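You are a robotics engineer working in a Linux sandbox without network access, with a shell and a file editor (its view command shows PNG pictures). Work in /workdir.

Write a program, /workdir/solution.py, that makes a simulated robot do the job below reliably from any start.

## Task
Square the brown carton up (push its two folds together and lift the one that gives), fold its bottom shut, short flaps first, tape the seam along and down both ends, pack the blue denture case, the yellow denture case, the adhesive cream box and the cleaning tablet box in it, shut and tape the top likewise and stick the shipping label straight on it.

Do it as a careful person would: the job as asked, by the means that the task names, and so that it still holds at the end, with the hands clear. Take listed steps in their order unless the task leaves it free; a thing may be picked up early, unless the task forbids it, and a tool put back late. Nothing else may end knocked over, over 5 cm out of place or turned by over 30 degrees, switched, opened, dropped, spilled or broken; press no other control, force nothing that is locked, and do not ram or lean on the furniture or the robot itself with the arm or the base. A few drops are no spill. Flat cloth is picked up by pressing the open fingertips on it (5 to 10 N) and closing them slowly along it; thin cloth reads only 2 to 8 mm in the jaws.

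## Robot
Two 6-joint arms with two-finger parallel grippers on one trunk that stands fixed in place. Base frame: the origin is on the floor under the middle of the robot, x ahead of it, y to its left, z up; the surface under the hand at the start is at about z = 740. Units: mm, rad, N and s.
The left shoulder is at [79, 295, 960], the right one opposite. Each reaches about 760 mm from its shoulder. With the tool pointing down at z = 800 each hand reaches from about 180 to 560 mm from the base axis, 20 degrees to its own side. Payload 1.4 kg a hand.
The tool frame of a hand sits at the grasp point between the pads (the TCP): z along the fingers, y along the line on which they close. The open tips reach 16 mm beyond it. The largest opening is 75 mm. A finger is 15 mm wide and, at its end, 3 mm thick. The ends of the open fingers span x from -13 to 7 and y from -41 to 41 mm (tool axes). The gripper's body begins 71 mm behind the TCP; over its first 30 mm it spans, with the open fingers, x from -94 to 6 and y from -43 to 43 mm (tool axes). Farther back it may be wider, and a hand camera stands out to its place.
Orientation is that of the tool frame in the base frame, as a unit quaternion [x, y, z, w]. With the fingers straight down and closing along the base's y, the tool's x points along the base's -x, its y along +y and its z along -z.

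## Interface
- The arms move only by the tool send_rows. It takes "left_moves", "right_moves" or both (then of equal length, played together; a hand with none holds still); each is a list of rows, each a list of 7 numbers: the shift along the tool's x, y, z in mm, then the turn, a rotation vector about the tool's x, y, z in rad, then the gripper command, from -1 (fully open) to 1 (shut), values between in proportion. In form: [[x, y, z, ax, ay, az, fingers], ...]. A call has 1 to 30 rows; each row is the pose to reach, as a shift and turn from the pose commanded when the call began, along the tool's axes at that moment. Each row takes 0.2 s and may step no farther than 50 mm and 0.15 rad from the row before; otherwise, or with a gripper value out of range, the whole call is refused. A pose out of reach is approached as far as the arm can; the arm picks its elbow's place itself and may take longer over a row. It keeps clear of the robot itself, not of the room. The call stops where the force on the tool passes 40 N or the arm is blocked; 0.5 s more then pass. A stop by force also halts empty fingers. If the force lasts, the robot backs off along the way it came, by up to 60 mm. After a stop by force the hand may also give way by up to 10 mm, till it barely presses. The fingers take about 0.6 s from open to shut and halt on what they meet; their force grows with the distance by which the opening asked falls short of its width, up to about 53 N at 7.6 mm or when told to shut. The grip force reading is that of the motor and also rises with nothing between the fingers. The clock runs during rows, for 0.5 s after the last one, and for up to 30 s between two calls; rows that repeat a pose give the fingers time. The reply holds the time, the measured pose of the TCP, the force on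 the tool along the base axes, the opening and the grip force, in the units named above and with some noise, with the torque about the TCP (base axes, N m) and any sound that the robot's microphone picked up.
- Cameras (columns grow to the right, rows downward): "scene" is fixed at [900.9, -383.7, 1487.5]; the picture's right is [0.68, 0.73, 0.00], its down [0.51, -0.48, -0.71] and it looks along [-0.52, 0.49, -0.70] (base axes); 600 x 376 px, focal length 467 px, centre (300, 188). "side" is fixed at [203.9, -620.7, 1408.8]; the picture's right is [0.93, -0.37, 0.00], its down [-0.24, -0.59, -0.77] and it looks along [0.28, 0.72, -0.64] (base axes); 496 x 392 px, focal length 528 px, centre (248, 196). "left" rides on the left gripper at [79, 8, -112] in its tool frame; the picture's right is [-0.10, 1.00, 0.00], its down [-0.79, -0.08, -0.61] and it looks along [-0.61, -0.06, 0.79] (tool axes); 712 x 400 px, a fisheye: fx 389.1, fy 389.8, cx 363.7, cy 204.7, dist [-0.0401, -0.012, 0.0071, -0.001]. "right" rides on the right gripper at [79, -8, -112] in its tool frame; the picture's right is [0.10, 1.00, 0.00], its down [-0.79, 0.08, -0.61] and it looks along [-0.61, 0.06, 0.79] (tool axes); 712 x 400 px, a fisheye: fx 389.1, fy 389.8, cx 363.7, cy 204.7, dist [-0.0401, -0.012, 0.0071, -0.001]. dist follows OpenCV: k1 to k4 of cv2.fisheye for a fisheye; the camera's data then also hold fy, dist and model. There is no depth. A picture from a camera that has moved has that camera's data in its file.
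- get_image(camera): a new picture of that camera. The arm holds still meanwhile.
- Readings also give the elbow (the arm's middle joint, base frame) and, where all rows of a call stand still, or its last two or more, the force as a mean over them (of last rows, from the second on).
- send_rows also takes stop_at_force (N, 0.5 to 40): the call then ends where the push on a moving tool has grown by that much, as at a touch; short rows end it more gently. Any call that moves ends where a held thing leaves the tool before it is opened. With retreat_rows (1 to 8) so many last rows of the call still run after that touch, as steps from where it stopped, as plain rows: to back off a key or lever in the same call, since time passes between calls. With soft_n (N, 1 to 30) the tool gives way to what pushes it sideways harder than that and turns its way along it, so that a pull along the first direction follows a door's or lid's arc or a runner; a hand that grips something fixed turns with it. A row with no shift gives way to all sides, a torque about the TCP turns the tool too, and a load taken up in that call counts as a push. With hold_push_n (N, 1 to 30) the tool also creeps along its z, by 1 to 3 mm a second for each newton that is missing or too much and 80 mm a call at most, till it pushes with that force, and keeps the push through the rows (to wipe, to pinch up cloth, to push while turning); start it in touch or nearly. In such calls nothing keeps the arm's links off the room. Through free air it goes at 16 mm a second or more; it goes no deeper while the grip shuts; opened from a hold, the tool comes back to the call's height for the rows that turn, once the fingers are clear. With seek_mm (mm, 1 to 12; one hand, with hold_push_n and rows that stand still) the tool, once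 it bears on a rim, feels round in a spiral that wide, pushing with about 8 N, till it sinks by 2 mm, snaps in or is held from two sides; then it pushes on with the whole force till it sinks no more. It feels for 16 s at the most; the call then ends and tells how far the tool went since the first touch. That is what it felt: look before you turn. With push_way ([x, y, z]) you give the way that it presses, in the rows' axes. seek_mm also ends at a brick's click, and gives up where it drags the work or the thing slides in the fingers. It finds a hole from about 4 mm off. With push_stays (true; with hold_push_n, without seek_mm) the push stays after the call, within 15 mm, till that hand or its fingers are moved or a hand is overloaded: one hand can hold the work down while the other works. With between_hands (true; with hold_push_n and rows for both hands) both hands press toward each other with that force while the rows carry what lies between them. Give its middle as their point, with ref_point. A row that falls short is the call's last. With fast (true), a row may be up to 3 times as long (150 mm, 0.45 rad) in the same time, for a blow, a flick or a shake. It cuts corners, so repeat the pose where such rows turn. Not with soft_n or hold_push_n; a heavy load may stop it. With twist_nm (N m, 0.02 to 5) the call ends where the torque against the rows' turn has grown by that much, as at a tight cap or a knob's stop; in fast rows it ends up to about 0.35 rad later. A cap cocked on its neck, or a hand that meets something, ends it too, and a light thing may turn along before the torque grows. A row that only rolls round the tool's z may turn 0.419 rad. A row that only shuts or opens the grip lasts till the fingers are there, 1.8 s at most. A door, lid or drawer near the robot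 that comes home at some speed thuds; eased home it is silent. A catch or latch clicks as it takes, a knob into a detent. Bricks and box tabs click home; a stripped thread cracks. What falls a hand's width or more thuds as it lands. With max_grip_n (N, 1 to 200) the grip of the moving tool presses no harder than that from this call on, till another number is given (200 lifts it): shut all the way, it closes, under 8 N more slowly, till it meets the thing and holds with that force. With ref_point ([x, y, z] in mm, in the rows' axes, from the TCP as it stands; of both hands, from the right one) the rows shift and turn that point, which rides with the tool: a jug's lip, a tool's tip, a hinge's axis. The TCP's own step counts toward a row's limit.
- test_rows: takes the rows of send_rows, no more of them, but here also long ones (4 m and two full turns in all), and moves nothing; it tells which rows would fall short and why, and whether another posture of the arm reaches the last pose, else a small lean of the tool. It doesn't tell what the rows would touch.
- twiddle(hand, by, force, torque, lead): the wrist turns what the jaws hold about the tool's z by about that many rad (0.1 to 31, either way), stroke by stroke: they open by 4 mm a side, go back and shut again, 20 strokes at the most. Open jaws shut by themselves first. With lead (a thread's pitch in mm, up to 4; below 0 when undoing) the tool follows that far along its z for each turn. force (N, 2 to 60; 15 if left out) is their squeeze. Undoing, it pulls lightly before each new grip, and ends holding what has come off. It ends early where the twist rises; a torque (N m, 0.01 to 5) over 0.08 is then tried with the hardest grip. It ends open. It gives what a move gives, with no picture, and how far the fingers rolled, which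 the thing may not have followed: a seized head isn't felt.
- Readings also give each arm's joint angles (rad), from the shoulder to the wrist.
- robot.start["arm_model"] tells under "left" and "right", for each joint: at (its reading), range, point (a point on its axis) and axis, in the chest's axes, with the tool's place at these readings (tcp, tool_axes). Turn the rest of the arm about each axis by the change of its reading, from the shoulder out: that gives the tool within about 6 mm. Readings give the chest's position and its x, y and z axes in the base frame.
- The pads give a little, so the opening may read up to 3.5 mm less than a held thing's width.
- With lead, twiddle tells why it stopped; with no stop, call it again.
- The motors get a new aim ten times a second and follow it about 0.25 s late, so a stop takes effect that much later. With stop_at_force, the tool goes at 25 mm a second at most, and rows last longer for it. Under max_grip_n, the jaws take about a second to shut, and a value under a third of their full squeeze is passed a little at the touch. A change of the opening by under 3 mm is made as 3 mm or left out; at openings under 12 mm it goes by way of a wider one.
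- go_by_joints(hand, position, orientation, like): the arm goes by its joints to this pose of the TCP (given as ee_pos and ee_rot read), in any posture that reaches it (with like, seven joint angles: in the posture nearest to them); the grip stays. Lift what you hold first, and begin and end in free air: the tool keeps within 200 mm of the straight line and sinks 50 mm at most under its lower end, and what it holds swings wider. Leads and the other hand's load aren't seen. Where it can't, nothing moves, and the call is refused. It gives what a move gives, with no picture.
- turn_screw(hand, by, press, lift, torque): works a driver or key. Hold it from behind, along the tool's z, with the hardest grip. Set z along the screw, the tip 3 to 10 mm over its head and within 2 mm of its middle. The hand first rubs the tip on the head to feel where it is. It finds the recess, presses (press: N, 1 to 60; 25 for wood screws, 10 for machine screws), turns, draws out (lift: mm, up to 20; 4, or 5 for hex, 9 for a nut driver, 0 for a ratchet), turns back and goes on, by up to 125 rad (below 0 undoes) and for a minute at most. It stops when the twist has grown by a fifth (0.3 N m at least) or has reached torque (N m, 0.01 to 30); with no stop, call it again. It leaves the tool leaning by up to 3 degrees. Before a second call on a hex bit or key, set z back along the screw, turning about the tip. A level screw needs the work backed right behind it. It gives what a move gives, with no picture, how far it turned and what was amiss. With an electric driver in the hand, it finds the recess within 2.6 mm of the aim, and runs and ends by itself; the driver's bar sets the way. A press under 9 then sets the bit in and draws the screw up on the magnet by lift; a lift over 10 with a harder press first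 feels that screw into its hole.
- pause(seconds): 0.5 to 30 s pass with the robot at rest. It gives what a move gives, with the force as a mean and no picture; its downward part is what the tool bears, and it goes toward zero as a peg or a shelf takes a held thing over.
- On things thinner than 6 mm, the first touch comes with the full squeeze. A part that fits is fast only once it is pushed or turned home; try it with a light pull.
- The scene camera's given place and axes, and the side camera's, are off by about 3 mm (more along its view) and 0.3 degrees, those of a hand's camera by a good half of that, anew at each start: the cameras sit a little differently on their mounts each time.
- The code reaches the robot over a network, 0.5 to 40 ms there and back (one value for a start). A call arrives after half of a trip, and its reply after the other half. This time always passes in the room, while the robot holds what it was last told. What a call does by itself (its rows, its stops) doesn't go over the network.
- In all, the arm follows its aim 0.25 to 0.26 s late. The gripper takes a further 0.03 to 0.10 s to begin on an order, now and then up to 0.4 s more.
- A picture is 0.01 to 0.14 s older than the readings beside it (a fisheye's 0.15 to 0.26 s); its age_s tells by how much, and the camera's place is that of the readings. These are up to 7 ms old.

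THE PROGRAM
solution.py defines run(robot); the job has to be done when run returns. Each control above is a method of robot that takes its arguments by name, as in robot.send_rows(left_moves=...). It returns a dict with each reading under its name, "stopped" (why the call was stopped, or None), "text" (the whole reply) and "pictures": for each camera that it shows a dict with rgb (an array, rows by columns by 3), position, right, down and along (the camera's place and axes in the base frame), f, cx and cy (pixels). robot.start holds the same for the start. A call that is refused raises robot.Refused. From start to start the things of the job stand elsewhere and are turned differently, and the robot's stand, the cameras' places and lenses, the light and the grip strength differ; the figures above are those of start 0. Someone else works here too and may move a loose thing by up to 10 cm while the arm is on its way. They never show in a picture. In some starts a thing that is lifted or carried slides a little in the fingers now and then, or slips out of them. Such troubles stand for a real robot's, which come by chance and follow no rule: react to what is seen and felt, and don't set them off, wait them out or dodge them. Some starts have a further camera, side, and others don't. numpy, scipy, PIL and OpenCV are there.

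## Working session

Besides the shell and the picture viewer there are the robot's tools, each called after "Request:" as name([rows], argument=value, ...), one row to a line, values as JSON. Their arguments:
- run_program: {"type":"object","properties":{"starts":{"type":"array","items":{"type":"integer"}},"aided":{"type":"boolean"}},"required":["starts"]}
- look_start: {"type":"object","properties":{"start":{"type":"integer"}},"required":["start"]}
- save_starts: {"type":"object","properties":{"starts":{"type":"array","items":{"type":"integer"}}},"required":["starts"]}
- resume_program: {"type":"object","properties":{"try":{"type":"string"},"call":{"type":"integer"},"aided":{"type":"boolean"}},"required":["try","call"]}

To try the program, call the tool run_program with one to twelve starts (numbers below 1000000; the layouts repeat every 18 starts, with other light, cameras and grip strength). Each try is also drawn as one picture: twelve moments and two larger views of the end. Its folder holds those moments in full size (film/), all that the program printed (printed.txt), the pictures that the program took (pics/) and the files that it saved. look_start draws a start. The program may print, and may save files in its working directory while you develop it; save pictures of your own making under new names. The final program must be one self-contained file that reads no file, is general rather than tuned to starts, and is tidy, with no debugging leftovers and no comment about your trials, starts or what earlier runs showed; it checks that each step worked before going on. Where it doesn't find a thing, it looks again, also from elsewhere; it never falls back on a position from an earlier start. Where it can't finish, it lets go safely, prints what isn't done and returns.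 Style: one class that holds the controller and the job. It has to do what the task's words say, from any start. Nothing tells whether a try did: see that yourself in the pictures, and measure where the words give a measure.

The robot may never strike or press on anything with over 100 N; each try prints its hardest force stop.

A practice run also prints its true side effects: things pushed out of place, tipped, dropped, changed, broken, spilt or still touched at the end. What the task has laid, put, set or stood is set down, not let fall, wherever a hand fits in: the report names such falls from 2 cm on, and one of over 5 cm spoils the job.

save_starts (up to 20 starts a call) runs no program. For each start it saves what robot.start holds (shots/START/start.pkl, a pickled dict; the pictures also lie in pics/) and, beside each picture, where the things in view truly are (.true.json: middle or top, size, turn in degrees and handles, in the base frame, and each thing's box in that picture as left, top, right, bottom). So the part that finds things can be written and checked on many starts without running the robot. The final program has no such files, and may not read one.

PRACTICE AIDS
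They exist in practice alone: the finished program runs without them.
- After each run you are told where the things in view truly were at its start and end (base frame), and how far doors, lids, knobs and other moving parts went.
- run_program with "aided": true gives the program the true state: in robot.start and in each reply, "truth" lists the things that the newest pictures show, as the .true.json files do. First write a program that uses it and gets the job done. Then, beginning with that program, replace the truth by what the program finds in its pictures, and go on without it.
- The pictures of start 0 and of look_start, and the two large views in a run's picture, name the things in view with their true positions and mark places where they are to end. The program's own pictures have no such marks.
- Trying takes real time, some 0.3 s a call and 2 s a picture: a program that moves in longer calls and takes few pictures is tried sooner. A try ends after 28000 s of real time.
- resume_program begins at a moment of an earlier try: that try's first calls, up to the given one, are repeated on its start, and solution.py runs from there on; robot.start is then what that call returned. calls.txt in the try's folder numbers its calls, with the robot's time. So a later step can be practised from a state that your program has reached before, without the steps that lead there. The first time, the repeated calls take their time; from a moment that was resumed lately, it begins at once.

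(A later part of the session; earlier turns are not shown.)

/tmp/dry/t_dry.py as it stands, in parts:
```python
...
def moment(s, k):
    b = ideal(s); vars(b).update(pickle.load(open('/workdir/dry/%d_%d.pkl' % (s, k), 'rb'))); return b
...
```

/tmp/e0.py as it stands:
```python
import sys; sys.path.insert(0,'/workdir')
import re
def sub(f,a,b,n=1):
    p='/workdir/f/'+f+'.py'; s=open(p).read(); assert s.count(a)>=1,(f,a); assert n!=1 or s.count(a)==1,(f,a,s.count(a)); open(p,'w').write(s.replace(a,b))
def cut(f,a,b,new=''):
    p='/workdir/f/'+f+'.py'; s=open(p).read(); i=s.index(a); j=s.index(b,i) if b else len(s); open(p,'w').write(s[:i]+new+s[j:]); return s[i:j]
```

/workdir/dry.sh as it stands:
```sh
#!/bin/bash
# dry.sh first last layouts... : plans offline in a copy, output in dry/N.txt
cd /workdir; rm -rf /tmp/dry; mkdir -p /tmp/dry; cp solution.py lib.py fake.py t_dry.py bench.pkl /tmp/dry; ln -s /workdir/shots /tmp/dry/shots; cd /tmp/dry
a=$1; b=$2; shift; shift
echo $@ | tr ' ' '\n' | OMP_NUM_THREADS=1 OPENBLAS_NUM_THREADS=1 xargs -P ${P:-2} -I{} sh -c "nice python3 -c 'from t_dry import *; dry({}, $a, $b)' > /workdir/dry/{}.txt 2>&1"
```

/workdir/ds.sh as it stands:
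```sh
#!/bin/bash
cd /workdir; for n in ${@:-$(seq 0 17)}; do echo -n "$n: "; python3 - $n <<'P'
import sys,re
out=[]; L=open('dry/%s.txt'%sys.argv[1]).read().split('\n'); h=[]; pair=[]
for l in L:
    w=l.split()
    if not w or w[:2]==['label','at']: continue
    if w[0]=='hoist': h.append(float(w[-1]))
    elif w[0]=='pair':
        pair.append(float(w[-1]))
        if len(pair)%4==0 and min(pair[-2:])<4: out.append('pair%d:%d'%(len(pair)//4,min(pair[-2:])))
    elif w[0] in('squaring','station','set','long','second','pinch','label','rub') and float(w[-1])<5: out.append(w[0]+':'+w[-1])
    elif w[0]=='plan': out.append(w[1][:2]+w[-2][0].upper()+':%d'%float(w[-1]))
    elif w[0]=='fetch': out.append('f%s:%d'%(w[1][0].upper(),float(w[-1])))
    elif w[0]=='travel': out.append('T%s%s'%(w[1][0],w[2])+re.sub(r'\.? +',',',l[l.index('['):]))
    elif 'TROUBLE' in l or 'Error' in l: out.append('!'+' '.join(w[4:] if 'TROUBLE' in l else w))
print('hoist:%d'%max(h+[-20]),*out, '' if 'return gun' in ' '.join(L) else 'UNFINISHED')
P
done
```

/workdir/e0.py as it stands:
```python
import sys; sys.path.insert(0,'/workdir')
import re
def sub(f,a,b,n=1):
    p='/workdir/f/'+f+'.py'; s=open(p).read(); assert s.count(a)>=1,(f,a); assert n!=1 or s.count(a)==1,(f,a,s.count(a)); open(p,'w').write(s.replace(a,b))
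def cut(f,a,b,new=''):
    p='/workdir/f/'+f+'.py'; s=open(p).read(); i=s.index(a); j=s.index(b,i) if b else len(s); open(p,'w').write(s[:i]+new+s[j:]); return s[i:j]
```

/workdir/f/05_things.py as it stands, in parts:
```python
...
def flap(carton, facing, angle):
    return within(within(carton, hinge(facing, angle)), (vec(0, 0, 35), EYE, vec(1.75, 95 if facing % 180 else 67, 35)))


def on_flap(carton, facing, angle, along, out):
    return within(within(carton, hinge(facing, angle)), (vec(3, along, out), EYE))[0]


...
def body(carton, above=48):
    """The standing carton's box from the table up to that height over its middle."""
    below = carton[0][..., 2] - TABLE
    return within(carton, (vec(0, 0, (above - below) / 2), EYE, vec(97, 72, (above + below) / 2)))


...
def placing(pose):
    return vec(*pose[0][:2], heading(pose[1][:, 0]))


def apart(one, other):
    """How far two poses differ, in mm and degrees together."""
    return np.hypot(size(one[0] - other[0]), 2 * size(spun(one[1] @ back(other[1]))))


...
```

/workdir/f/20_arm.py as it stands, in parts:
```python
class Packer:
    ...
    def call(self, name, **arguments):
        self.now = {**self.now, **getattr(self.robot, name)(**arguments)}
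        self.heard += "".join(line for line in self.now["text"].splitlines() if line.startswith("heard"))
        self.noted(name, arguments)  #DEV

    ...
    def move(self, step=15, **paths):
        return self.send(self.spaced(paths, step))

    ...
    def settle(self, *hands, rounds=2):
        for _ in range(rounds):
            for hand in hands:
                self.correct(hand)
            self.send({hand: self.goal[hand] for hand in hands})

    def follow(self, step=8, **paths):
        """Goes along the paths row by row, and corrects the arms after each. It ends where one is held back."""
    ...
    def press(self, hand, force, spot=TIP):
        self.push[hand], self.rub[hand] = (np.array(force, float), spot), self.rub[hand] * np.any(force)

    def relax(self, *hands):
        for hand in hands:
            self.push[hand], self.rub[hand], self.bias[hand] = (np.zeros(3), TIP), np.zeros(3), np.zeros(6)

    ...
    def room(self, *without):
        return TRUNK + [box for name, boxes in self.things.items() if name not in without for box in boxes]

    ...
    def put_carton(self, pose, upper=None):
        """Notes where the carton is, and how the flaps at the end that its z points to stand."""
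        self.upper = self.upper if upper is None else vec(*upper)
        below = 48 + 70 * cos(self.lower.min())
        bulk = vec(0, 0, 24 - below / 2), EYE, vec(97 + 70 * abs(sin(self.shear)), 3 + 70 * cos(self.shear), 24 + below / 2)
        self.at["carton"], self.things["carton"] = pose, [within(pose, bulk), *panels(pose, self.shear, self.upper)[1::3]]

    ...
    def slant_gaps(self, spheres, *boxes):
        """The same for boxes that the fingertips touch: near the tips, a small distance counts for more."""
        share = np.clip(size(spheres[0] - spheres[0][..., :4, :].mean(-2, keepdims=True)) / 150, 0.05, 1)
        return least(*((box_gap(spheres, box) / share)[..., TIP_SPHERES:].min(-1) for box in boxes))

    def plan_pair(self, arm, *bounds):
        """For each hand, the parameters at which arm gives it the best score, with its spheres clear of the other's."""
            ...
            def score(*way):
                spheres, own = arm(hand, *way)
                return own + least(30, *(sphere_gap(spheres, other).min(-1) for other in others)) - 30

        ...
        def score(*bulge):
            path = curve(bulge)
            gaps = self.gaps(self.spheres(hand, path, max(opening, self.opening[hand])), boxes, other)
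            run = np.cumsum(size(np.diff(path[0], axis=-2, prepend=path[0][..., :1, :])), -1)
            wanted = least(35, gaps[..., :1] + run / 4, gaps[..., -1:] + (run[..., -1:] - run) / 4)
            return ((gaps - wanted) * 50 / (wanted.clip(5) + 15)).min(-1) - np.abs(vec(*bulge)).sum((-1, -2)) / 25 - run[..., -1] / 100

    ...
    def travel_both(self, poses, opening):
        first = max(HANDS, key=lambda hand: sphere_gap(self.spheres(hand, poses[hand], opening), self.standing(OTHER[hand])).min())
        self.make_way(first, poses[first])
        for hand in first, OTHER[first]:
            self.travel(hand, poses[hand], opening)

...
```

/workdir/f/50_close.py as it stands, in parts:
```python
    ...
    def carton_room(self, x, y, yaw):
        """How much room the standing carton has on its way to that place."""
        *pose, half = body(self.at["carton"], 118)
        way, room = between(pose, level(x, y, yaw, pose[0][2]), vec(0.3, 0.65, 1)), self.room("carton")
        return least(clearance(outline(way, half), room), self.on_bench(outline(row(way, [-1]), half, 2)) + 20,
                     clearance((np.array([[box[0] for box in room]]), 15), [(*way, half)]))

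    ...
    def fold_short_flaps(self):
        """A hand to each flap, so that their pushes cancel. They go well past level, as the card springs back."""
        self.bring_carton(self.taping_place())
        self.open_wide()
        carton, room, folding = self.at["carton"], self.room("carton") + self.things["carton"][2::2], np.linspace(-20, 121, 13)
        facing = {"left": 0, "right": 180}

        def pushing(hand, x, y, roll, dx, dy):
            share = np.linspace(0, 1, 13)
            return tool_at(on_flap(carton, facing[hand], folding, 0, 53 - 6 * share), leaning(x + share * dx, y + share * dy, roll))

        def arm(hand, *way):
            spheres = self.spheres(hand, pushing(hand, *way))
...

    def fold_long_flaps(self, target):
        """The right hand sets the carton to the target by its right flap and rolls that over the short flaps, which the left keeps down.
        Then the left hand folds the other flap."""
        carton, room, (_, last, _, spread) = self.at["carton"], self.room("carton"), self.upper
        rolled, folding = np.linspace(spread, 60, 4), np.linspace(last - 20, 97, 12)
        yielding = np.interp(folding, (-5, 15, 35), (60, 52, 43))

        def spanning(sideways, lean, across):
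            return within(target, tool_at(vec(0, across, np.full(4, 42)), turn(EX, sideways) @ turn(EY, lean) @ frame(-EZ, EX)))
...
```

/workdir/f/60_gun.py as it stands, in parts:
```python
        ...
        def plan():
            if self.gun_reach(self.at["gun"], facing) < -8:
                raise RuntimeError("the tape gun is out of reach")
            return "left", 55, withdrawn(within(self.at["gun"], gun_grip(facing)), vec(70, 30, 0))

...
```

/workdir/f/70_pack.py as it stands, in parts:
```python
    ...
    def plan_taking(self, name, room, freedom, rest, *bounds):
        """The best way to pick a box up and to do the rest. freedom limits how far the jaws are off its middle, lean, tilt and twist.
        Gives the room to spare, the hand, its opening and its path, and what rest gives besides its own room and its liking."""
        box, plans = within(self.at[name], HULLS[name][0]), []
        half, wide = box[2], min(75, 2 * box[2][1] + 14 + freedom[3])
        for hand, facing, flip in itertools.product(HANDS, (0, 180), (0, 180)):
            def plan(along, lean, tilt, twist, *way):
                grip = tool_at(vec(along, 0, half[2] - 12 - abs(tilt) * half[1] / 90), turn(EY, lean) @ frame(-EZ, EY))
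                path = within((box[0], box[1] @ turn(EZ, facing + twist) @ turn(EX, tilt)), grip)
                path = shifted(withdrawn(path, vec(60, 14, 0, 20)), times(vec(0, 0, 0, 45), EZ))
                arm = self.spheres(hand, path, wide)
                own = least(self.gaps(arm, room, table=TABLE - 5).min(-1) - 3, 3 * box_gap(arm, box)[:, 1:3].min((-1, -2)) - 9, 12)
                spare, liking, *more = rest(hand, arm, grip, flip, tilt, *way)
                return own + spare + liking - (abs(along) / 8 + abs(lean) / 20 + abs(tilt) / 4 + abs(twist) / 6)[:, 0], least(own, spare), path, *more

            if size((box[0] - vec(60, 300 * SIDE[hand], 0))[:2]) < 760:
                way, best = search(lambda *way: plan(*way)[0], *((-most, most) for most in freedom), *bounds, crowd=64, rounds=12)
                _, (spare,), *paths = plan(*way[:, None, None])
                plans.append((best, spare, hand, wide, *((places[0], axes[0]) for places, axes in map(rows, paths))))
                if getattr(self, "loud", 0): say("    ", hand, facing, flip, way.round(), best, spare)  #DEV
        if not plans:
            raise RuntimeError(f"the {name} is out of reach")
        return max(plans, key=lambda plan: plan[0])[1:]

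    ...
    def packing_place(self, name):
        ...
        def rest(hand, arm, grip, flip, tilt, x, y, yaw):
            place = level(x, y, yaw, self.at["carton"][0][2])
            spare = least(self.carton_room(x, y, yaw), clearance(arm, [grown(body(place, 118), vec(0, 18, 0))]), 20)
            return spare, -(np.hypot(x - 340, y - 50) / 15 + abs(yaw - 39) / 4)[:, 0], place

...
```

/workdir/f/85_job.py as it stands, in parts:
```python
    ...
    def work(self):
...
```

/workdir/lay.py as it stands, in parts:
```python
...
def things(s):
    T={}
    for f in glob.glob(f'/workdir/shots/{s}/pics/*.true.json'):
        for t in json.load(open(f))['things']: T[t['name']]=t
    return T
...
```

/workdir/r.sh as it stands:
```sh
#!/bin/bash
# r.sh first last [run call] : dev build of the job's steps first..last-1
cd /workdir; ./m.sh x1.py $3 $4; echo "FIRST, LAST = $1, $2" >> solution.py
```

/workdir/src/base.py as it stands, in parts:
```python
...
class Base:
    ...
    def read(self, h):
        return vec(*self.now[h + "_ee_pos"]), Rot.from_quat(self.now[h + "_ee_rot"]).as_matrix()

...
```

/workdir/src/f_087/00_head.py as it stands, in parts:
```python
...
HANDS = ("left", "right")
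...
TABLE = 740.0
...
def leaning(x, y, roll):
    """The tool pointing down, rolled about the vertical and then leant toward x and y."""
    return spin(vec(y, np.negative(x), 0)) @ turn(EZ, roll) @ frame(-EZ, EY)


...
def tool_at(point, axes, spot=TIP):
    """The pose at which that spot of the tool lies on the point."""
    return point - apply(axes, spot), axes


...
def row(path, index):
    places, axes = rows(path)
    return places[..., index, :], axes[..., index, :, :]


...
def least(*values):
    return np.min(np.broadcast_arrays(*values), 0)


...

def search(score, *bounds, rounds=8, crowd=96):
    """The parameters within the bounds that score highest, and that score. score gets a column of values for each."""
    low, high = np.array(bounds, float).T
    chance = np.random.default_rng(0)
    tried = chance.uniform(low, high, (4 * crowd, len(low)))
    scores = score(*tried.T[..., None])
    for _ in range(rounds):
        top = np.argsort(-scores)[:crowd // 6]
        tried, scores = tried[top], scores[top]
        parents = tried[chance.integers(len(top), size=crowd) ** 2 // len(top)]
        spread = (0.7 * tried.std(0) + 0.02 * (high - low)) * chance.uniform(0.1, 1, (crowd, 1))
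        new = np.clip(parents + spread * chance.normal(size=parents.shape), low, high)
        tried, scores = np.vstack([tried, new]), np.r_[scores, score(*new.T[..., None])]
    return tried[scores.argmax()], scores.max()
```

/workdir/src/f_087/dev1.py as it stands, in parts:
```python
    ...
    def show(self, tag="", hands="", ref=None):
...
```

```bash
cd /workdir && cat > e1.py <<'E'
exec(open('/workdir/e0.py').read())
sub('05_things','''below = carton[0][..., 2] - TABLE''','''below = carton[0][..., 2].max() - TABLE''')
cut('50_close','''        carton, room, folding = self.at["carton"], self.room("carton") + self.things["carton"][2::2]''','''    def fold_long_flaps''','''        carton, room, facing = self.at["carton"], self.room("carton") + self.things["carton"][2::2], {"left": 0, "right": 180}
        folding, out = np.r_[-20, -32, np.linspace(-20, 121, 13)], np.r_[92, 62, np.linspace(53, 47, 13)]

        def pushing(hand, x, y, roll, dx, dy):
            share = np.linspace(0, 1, 15)
            return tool_at(on_flap(carton, facing[hand], folding, 0, out), leaning(x + share * dx + (out - 60).clip(0) / 3, y + share * dy, roll))

        def arm(hand, *way):
            spheres = self.spheres(hand, pushing(hand, *way))
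            gaps = least(self.gaps(spheres, room), self.slant_gaps(spheres, *(flap(carton, end, folding.clip(-5)) for end in (0, 180))), 18)
            return spheres, gaps.min(-1) - (np.hypot(*way[:2]) / 5 + np.hypot(*way[3:]) / 30)[:, 0]

        ways = self.plan_pair(arm, (-40, 60), (-60, 60), (-180, 180), (-30, 30), (-30, 30))

        def hands(k):
            return {hand: row(pushing(hand, *way), k) for hand, way in ways.items()}

        self.travel_both(hands(0), 0)
        self.follow(25, **hands([0, 1]))
        for k, angle in enumerate(folding[2:], 2):
            for hand in HANDS:
                self.press(hand, -np.clip(angle / 3, 0, 4.5) * flap(carton, facing[hand], angle)[1][:, 0])
            if not self.follow(20, **hands(k)):
                break
        self.call("pause", seconds=8)
        self.show("short %d" % folding[k], "lr", carton)  #DEV
        self.relax(*HANDS)
        self.move(20, **hands([*range(k, min(k, 5), -1), 0]))
        self.put_carton(carton, np.where((1, 0, 1, 0), 0.6 * max(angle, 0), self.upper))

''')
E
python e1.py; ./r.sh 0 11; cat > t_pk.py <<'E'
from t_dry import *
for s in map(int,sys.argv[1:]):
    t=time.time(); b=moment(s,7); b.loud=int(len(sys.argv)==2); print('start',s,placing(b.at['carton'])); S.FIRST,S.LAST=7,8; b.work(); print(round(time.time()-t),'s real')
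E
python t_pk.py 9 2>&1 | cut -c1-150 | awk '!/^     (left|right)/ || $NF>-12'
```

```text
start 9 [429.1 -24.5  16.9]
STAGE 137 216s the long flaps don't stay out
pair left [-4.5  0.2  0.8] 19.9
pair right [34.4 -0.2 -0.4] 19.1
pair left [-4.6 -0.6  0.6] 19.9
pair right [34.4 -0.  -0.2] 19.1
STAGE 147 235s blue denture case
plan blue denture case left -20.5
     left 0 0 [ 18.  38.  -0.   1. 447.  35.  38.] 20.3 12.0
     left 0 180 [ 18.  38.  -0.   1. 447.  35.  38.] 20.3 12.0
     left 180 0 [ -7. -30.   9.  -4. 436.  28.  38.] 19.3 11.4
     left 180 180 [ -7. -30.   9.  -4. 436.  28.  38.] 19.3 11.4
STAGE 147 235s the carton doesn't get to its place
set [446.6  34.8  38.2] left 25.0
plan blue denture case left -20.5
     left 0 0 [-12.  33.  -4.  -2. 105. 174.  96.] 44.0 11.4
     left 0 180 [ -0.  28.  -4.  -1. 108. 231.  80.] 46.5 12.0
     left 180 0 [ 19. -29.   9.   6.  55. 211.  -3.] 39.1 9.3
     left 180 180 [ -0. -41.   4.  -1.  89. 132.  96.] 45.7 12.0
fetch left 12.0
width 31.0
     item [-648.4  116.9 -760.9] 0
     in [53.  0. 90.] q60
  inside []
     left 0 180 [-5. -9.  2.  8. 18.  4. 18. -9. 30.] 13.8 7.8
     left 180 180 [-14. -19.  -1.  -1.  19.   9.  17. -43. -12.] 19.9 10.8
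STAGE 180 298s blue denture case
     left 0 180 [-5. -9.  2.  8. 18.  4. 18. -9. 30.] 13.8 7.8
     left 180 180 [-14. -19.  -1.  -1.  19.   9.  17. -43. -12.] 19.9 10.8
plan blue denture case left 10.8
width 31.0
     item [-425.6  231.6 -783. ] 0
     in [53.  0. 90.] q60
  inside [-373.  249. -791.] [0]
STAGE 202 344s cleaning tablet box
plan cleaning tablet box right -18.8
     left 0 0 [-11.  34.  21.  26. 431.  95.  40.] -26.1 -6.4
     left 0 180 [-11.  34.  21.  26. 431.  95.  40.] -26.1 -6.4
     left 180 0 [ 21. -49. -12. -25. 436. -63.  42.] -11.8 -8.9
     left 180 180 [ 21. -49. -12. -25. 436. -63.  42.] -11.8 -8.9
     right 180 0 [  1. -42.   7.  11. 431.  77.  23.] 7.6 3.6
     right 180 180 [  1. -42.   7.  11. 431.  77.  23.] 7.6 3.6
STAGE 202 344s the carton doesn't get to its place
set [431.1  77.3  23. ] left 25.0
     right 180 0 [ -7. -40.   5.   5.  17.  10.   1.  50. -22.] 4.1 1.1
plan cleaning tablet box right 1.1
     left 0 180 [ 13.  23.  21.  26.  81. 194. -69.] 19.9 -4.8
     left 180 0 [  -1.  -54.    3.    2.  -88. -233.  -44.] 33.3 0.3
     right 180 0 [ -17.  -44.    5.   14.  -63. -228.  -11.] 37.9 8.8
fetch right 8.8
width 31.0
     item [-325.9  304.7 -759.9] 0
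     in [-28.  34.   0.] q60
  inside [-427.   97. -791.] [0]
     left 0 0 [ -9. -33.   0.   0.  17.   7.  -2.  48. -14.] 21.1 12.0
     right 0 0 [-12. -31.   0.   1.  17.   7.   1.  26. -30.] 20.7 12.0
STAGE 233 391s cleaning tablet box
     left 0 0 [ -9. -33.   0.   0.  17.   7.  -2.  48. -14.] 21.1 12.0
     right 0 0 [-12. -31.   0.   1.  17.   7.   1.  26. -30.] 20.7 12.0
plan cleaning tablet box left 12.0
watch right [558.   17.   23.8  49.2] 12.1
width 31.0
     item [-397.5   63.4 -782. ] 0
     in [-28.  34.   0.] q60
  inside [-427.   97. -791.] [-427.   97. -791.] [0, 0]
STAGE 255 432s yellow denture case
plan yellow denture case left -31.1
     left 0 0 [-25. -54.  15.   4. 440.  58.  40.] 3.9 0.8
     left 0 180 [-25. -54.  15.   4. 440.  58.  40.] 3.9 0.8
     left 180 0 [ -1.  30. -22.   1. 436.  21.  48.] 6.5 2.6
     left 180 180 [ -1.  30. -22.   1. 436.  21.  48.] 6.5 2.6
     right 0 0 [ 26.  42.  20.  -4. 437.  77.  21.] -10.3 -8.3
     right 0 180 [ 26.  42.  20.  -4. 437.  77.  21.] -10.3 -8.3
     right 180 0 [ 13. -56. -13. -19. 422.  38.  55.] -15.6 -8.5
     right 180 180 [ 13. -56. -13. -19. 422.  38.  55.] -15.6 -8.5
STAGE 255 432s the carton doesn't get to its place
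set [435.6  21.3  47.9] left 25.0
plan yellow denture case left -28.5
     left 0 0 [  6. -27.  20.  19.  56. 193. -17.] 23.7 -3.1
     left 0 180 [  8. -38.  20.   1. 106. 152. 103.] 31.5 2.6
     left 180 0 [ 26.  -1. -22.  -0.  52. 246.  22.] 25.2 -3.0
     left 180 180 [ -3.  20. -19.   4.  83. 175.  71.] 31.2 1.1
     right 0 180 [  25.   33.   22.   -4. -120. -270.   88.] 18.0 -7.3
     right 180 180 [  -6.  -46.  -22.   -7. -120. -282.  -90.] 16.4 -11.0
fetch left 2.6
width 31.0
     item [-560.2  278.1 -764.8] 0
     in [-28. -29.   0.] q60
  inside [-308.  309. -791.] [-308.  309. -791.] [0, 0]
STAGE 286 481s yellow denture case
     left 0 0 [ -9. -19.  -0.  -0. -15.   0.  -3.  29.  -1.] 21.2 11.2
     left 0 180 [ 15.  -9.   6.   2.  23.  -4.  -4. -26.  19.] 1.7 -6.3
     left 180 0 [ -0.   3.   0.  -0. -16.   0.  -4.  -5.  -0.] 22.8 11.1
plan yellow denture case left 11.1
width 31.0
     item [-276.   338.2 -783. ] 0
     in [-28. -29.   0.] q60
  inside [-308.  309. -791.] [-308.  309. -791.] [-308.  309. -791.] [0, 0, 0]
STAGE 309 526s adhesive cream box
     right 0 0 [  0.  -8.  -0.  -0. -12.  -5.  -1. -16.  15.] 23.5 12.0
     right 0 180 [  0.  -5.  -0.   0.   6.  -7.   1. -37.  15.] 23.7 12.0
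plan adhesive cream box right 12.0
width 31.0
     item [-290.5  308.7 -806.7] 0
     in [-17.   0.  90.] q60
  inside [-308.  309. -791.] [-308.  309. -791.] [-308.  309. -791.] [-308.  309. -791.] [0, 0, 0, 0]
STAGE 329 566s END
200 s real
```

```bash
cd /workdir && cat > e1.py <<'E'
exec(open('/workdir/e0.py').read())
sub('00_head','''def search(score, *bounds, rounds=8, crowd=96):
    """The parameters within the bounds that score highest, and that score. score gets a column of values for each."""''',
'''def search(score, *bounds, rounds=8, crowd=96, rival=-np.inf):
    """The parameters within the bounds that score highest, and that score; it gives up when far behind a rival score.
    score gets a column of values for each parameter."""''')
sub('00_head','''    for _ in range(rounds):
        top =''','''    for done in range(rounds):
        if scores.max() < rival - 110 / (done + 1):
            break
        top =''')
sub('70_pack','''                way, best = search(lambda *way: plan(*way)[0], *((-most, most) for most in freedom), *bounds, crowd=64, rounds=12)
''','''                rival = max([-10] + [other[0] for other in plans])
                way, best = search(lambda *way: plan(*way)[0], *((-most, most) for most in freedom), *bounds, crowd=64, rounds=16, rival=rival)
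''')
sub('70_pack','''            return spare, -(np.hypot(x - 340, y - 50) / 15 + abs(yaw - 39) / 4)[:, 0], place''',
'''            return spare, -(np.hypot(x - 340, y - 50) / 15 + abs(yaw - 39) / 4 + apart(place, self.at["carton"]) / 15)[:, 0], place''')
sub('50_close','''half, 2)) + 20,''','''half, 2)) + 30,''')
E
python e1.py; ./r.sh 0 11; sed -i "s/elif w\[0\] in('squaring','station','set',/elif w[0]=='set': out.append('C%s%d'%(w[-2][0],float(w[-1])))\n    elif w[0] in('squaring','station',/" ds.sh; (./dry.sh 1 11 9 7 13 3 4 1 17 12 > /dev/null 2>&1 &) ; sleep 560; ./ds.sh 9 7 13 3
```

```text
9: hoist:11 Cr20 clR:-2 Cl24 clR:5 blL:-9 blL:-9 fL:12 blL:11 yeL:-32 yeL:-32 fL:2 yeL:11 adR:12 Cl25 
7: hoist:16 Tl-15[15,7,22.] Cr20 pair2:2 Tl-25[,33,-14,15.] clR:12 blL:-20 Cl25 blL:-20 fL:9 blL:8 yeL:-54 yeL:-54 fR:3 yeR:11 adR:12 Cl25 Tl-14[54,12,16.] 
13: hoist:8 Cr20 blL:11 yeL:2 Cl25 yeL:0 fL:7 yeL:11 clR:-20 Cl25 clR:-38 fL:12 clL:-30 clL:-30 fL:12 clL:-31 clL:-31 fL:12 clL:-31 clL:-31 fL:12 clL:-32 clL:-32 fL:12 clL:-32 clL:-32 fL:12 !the cleaning tablet box can't be taken clL:-31 clL:-31 fL:12 clL:-32 clL:-32 fL:12 clR:11 adR:-7 adR:-7 fR:-11 Cl25 
3: hoist:0 Cr20 blL:11 yeL:10 clL:-56 Cl25 clL:-31 fL:-9 clL:6 adR:-8 Cl25 adL:12 Cl25 
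```

```bash
cd /workdir && grep -v "^pair\|width\|  in \|inside\|TAPED\|held" dry/13.txt | sed -n '/pinch/,/TROUBLE/p' | cut -c1-120 | head -50; echo; grep -B8 -A2 "travel left -25" dry/7.txt | cut -c1-120; grep -B3 "travel left -1[45]" dry/7.txt | cut -c1-120
```

```text
pinch 18.7 [433.2  30.3  19.1  55.8 148.2  48.7 105.4] 23.7
STAGE 271 375s the carton doesn't turn over
pinch 19.1 [412.8  53.8  18.   59.  150.2  53.1 110.2] 23.5
STAGE 294 407s END
STAGE 294 407s the long flaps don't stay out
STAGE 304 428s blue denture case
plan blue denture case left 11.1
     item [-462.2   56.6 -783. ] 0
STAGE 326 466s yellow denture case
plan yellow denture case left 2.6
STAGE 326 466s the carton doesn't get to its place
set [414.3  58.9  38.1] left 25.0
plan yellow denture case left 0.4
fetch left 7.8
     item [-666.    78.7 -763.2] 0
STAGE 357 523s yellow denture case
plan yellow denture case left 11.3
     item [-334.   238.3 -783. ] 0
STAGE 379 562s cleaning tablet box
plan cleaning tablet box right -20.6
STAGE 379 562s the carton doesn't get to its place
set [417.4 -23.6  42.7] left 25.0
plan cleaning tablet box right -38.6
fetch left 12.0
     item [-685.5   89.4 -759. ] 0
STAGE 410 622s cleaning tablet box
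plan cleaning tablet box left -30.0
plan cleaning tablet box left -30.0
fetch left 12.0
     item [-555.3  171.7 -759. ] 0
STAGE 430 660s cleaning tablet box
plan cleaning tablet box left -31.4
plan cleaning tablet box left -31.4
fetch left 12.0
     item [-549.3  193.1 -759. ] 0
STAGE 449 694s cleaning tablet box
plan cleaning tablet box left -31.4
plan cleaning tablet box left -31.4
fetch left 12.0
     item [-518.8  230.6 -759. ] 0
STAGE 469 729s cleaning tablet box
plan cleaning tablet box left -32.0
plan cleaning tablet box left -32.0
fetch left 12.0
     item [-514.1  175.8 -759. ] 0
STAGE 488 763s cleaning tablet box
plan cleaning tablet box left -32.1
plan cleaning tablet box left -32.1
fetch left 12.0
     item [-524.9  188.7 -759. ] 0

station [418.4  14.   19. ] 15.0
long [ 75.  -75.  -30.2   0.6  18.6] 14.9
second [  0.   15.5 -22.7 -10.2  -6.2   9.3] 13.0
STAGE 140 227s hold
STAGE 158 245s take gun
STAGE 169 258s tape
  held 172 [0. 0. 0.] q60 [ 269.4  -45.1 1110.8]
TAPED  /  /  /  / 
travel left -25 [ 33. -14.  15.]
STAGE 252 350s END
STAGE 252 350s the carton doesn't turn over
hoist left 1 [ 21.3 -48.9  -0.1  99.2 -13.4] 16.9
hoist right -1 [ 23.4  55.    3.3  85.  -34.9] -2.1
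hoist right 1 [ 19.8  38.7 -10.4  85.2 -33.5] -5.0
travel left -15 [15.  7. 22.]
--
STAGE 561 834s tape
  held 564 [0. 0. 0.] q60 [ 285.5  -65.7 1044.2]
TAPED  /  /  /  / 
travel left -14 [54. 12. 16.]
```

```bash
cd /workdir; ps aux | grep t_dry | head; wc -l f/*; cat ds.sh dry.sh r.sh; for l in 9 7 13 3 4 1 17 12; do ./ds.sh $l 2>&1 | cut -c1-600 | tail -5; done
```

```text
agent    11921  0.0  0.0   3660  2412 ?        S    04:23   0:00 xargs -P 2 -I{} sh -c nice python3 -c 'from t_dry import *; dry({}, 1, 11)' > /workdir/dry/{}.txt 2>&1
agent    11936  0.0  0.1   5260  4124 ?        S    04:31   0:00 sh -c nice python3 -c 'from t_dry import *; dry(1, 1, 11)' > /workdir/dry/1.txt 2>&1
agent    11938  0.0  0.1   5260  4188 ?        S    04:32   0:00 sh -c nice python3 -c 'from t_dry import *; dry(17, 1, 11)' > /workdir/dry/17.txt 2>&1
agent    11983  0.0  0.0   4320  2640 ?        S    04:33   0:00 grep t_dry
   263 f/00_head.py
   180 f/05_things.py
   121 f/10_see.py
   284 f/20_arm.py
   163 f/30_look.py
   119 f/35_find.py
   153 f/40_square.py
   219 f/50_close.py
    59 f/55_turn.py
   133 f/60_gun.py
   147 f/70_pack.py
    82 f/80_label.py
    46 f/85_job.py
    31 f/dev0.py
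    82 f/dev1.py
  2082 total
#!/bin/bash
cd /workdir; for n in ${@:-$(seq 0 17)}; do echo -n "$n: "; python3 - $n <<'P'
import sys,re
out=[]; L=open('dry/%s.txt'%sys.argv[1]).read().split('\n'); h=[]; pair=[]
for l in L:
    w=l.split()
    if not w or w[:2]==['label','at']: continue
    if w[0]=='hoist': h.append(float(w[-1]))
    elif w[0]=='pair':
        pair.append(float(w[-1]))
        if len(pair)%4==0 and min(pair[-2:])<4: out.append('pair%d:%d'%(len(pair)//4,min(pair[-2:])))
    elif w[0]=='set': out.append('C%s%d'%(w[-2][0],float(w[-1])))
    elif w[0] in('squaring','station','long','second','pinch','label','rub') and float(w[-1])<5: out.append(w[0]+':'+w[-1])
    elif w[0]=='plan': out.append(w[1][:2]+w[-2][0].upper()+':%d'%float(w[-1]))
    elif w[0]=='fetch': out.append('f%s:%d'%(w[1][0].upper(),float(w[-1])))
    elif w[0]=='travel': out.append('T%s%s'%(w[1][0],w[2])+re.sub(r'\.? +',',',l[l.index('['):]))
    elif 'TROUBLE' in l or 'Error' in l: out.append('!'+' '.join(w[4:] if 'TROUBLE' in l else w))
print('hoist:%d'%max(h+[-20]),*out, '' if 'return gun' in ' '.join(L) else 'UNFINISHED')
P
done
#!/bin/bash
# dry.sh first last layouts... : plans offline in a copy, output in dry/N.txt
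cd /workdir; rm -rf /tmp/dry; mkdir -p /tmp/dry; cp solution.py lib.py fake.py t_dry.py bench.pkl /tmp/dry; ln -s /workdir/shots /tmp/dry/shots; cd /tmp/dry
a=$1; b=$2; shift; shift
echo $@ | tr ' ' '\n' | OMP_NUM_THREADS=1 OPENBLAS_NUM_THREADS=1 xargs -P ${P:-2} -I{} sh -c "nice python3 -c 'from t_dry import *; dry({}, $a, $b)' > /workdir/dry/{}.txt 2>&1"
#!/bin/bash
# r.sh first last [run call] : dev build of the job's steps first..last-1
cd /workdir; ./m.sh x1.py $3 $4; echo "FIRST, LAST = $1, $2" >> solution.py
9: hoist:11 Cr20 clR:-2 Cl24 clR:5 blL:-9 blL:-9 fL:12 blL:11 yeL:-32 yeL:-32 fL:2 yeL:11 adR:12 Cl25 
7: hoist:16 Tl-15[15,7,22.] Cr20 pair2:2 Tl-25[,33,-14,15.] clR:12 blL:-20 Cl25 blL:-20 fL:9 blL:8 yeL:-54 yeL:-54 fR:3 yeR:11 adR:12 Cl25 Tl-14[54,12,16.] 
13: hoist:8 Cr20 blL:11 yeL:2 Cl25 yeL:0 fL:7 yeL:11 clR:-20 Cl25 clR:-38 fL:12 clL:-30 clL:-30 fL:12 clL:-31 clL:-31 fL:12 clL:-31 clL:-31 fL:12 clL:-32 clL:-32 fL:12 clL:-32 clL:-32 fL:12 !the cleaning tablet box can't be taken clL:-31 clL:-31 fL:12 clL:-32 clL:-32 fL:12 clR:11 adR:-7 adR:-7 fR:-11 Cl25 
3: hoist:0 Cr20 blL:11 yeL:10 clL:-56 Cl25 clL:-31 fL:-9 clL:6 adR:-8 Cl25 adL:12 Cl25 
4: hoist:14 Cr20 Tl-25[,30,-10,15.] pinch:-8.0 Tl-5[46,-8,-8.] yeR:8 clR:3 Cl24 clR:3 blL:-31 Cl25 blL:-31 fL:4 blL:11 adL:2 adL:2 fR:11 adR:12 Cl25 Tl-14[53,9,15.] 
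1: hoist:13 Tl-15[30,11,28.] Cr20 yeL:1 Cl25 yeL:2 fL:7 yeL:11 UNFINISHED
17: hoist:11 Cr22 pair2:3 UNFINISHED
12: hoist:-20 squaring:-19.7 station:-12.4 Cr12 pair2:-5 Tl-4[46,44,38,29,15,5,-5.] station:-12.4 pinch:-15.5 pinch:-19.0 Cl25 yeL:11 clL:11 blL:9 adL:9 station:-5.3 label:0.1 Tl0[25,25,25,20,10,1,-7.] 
```

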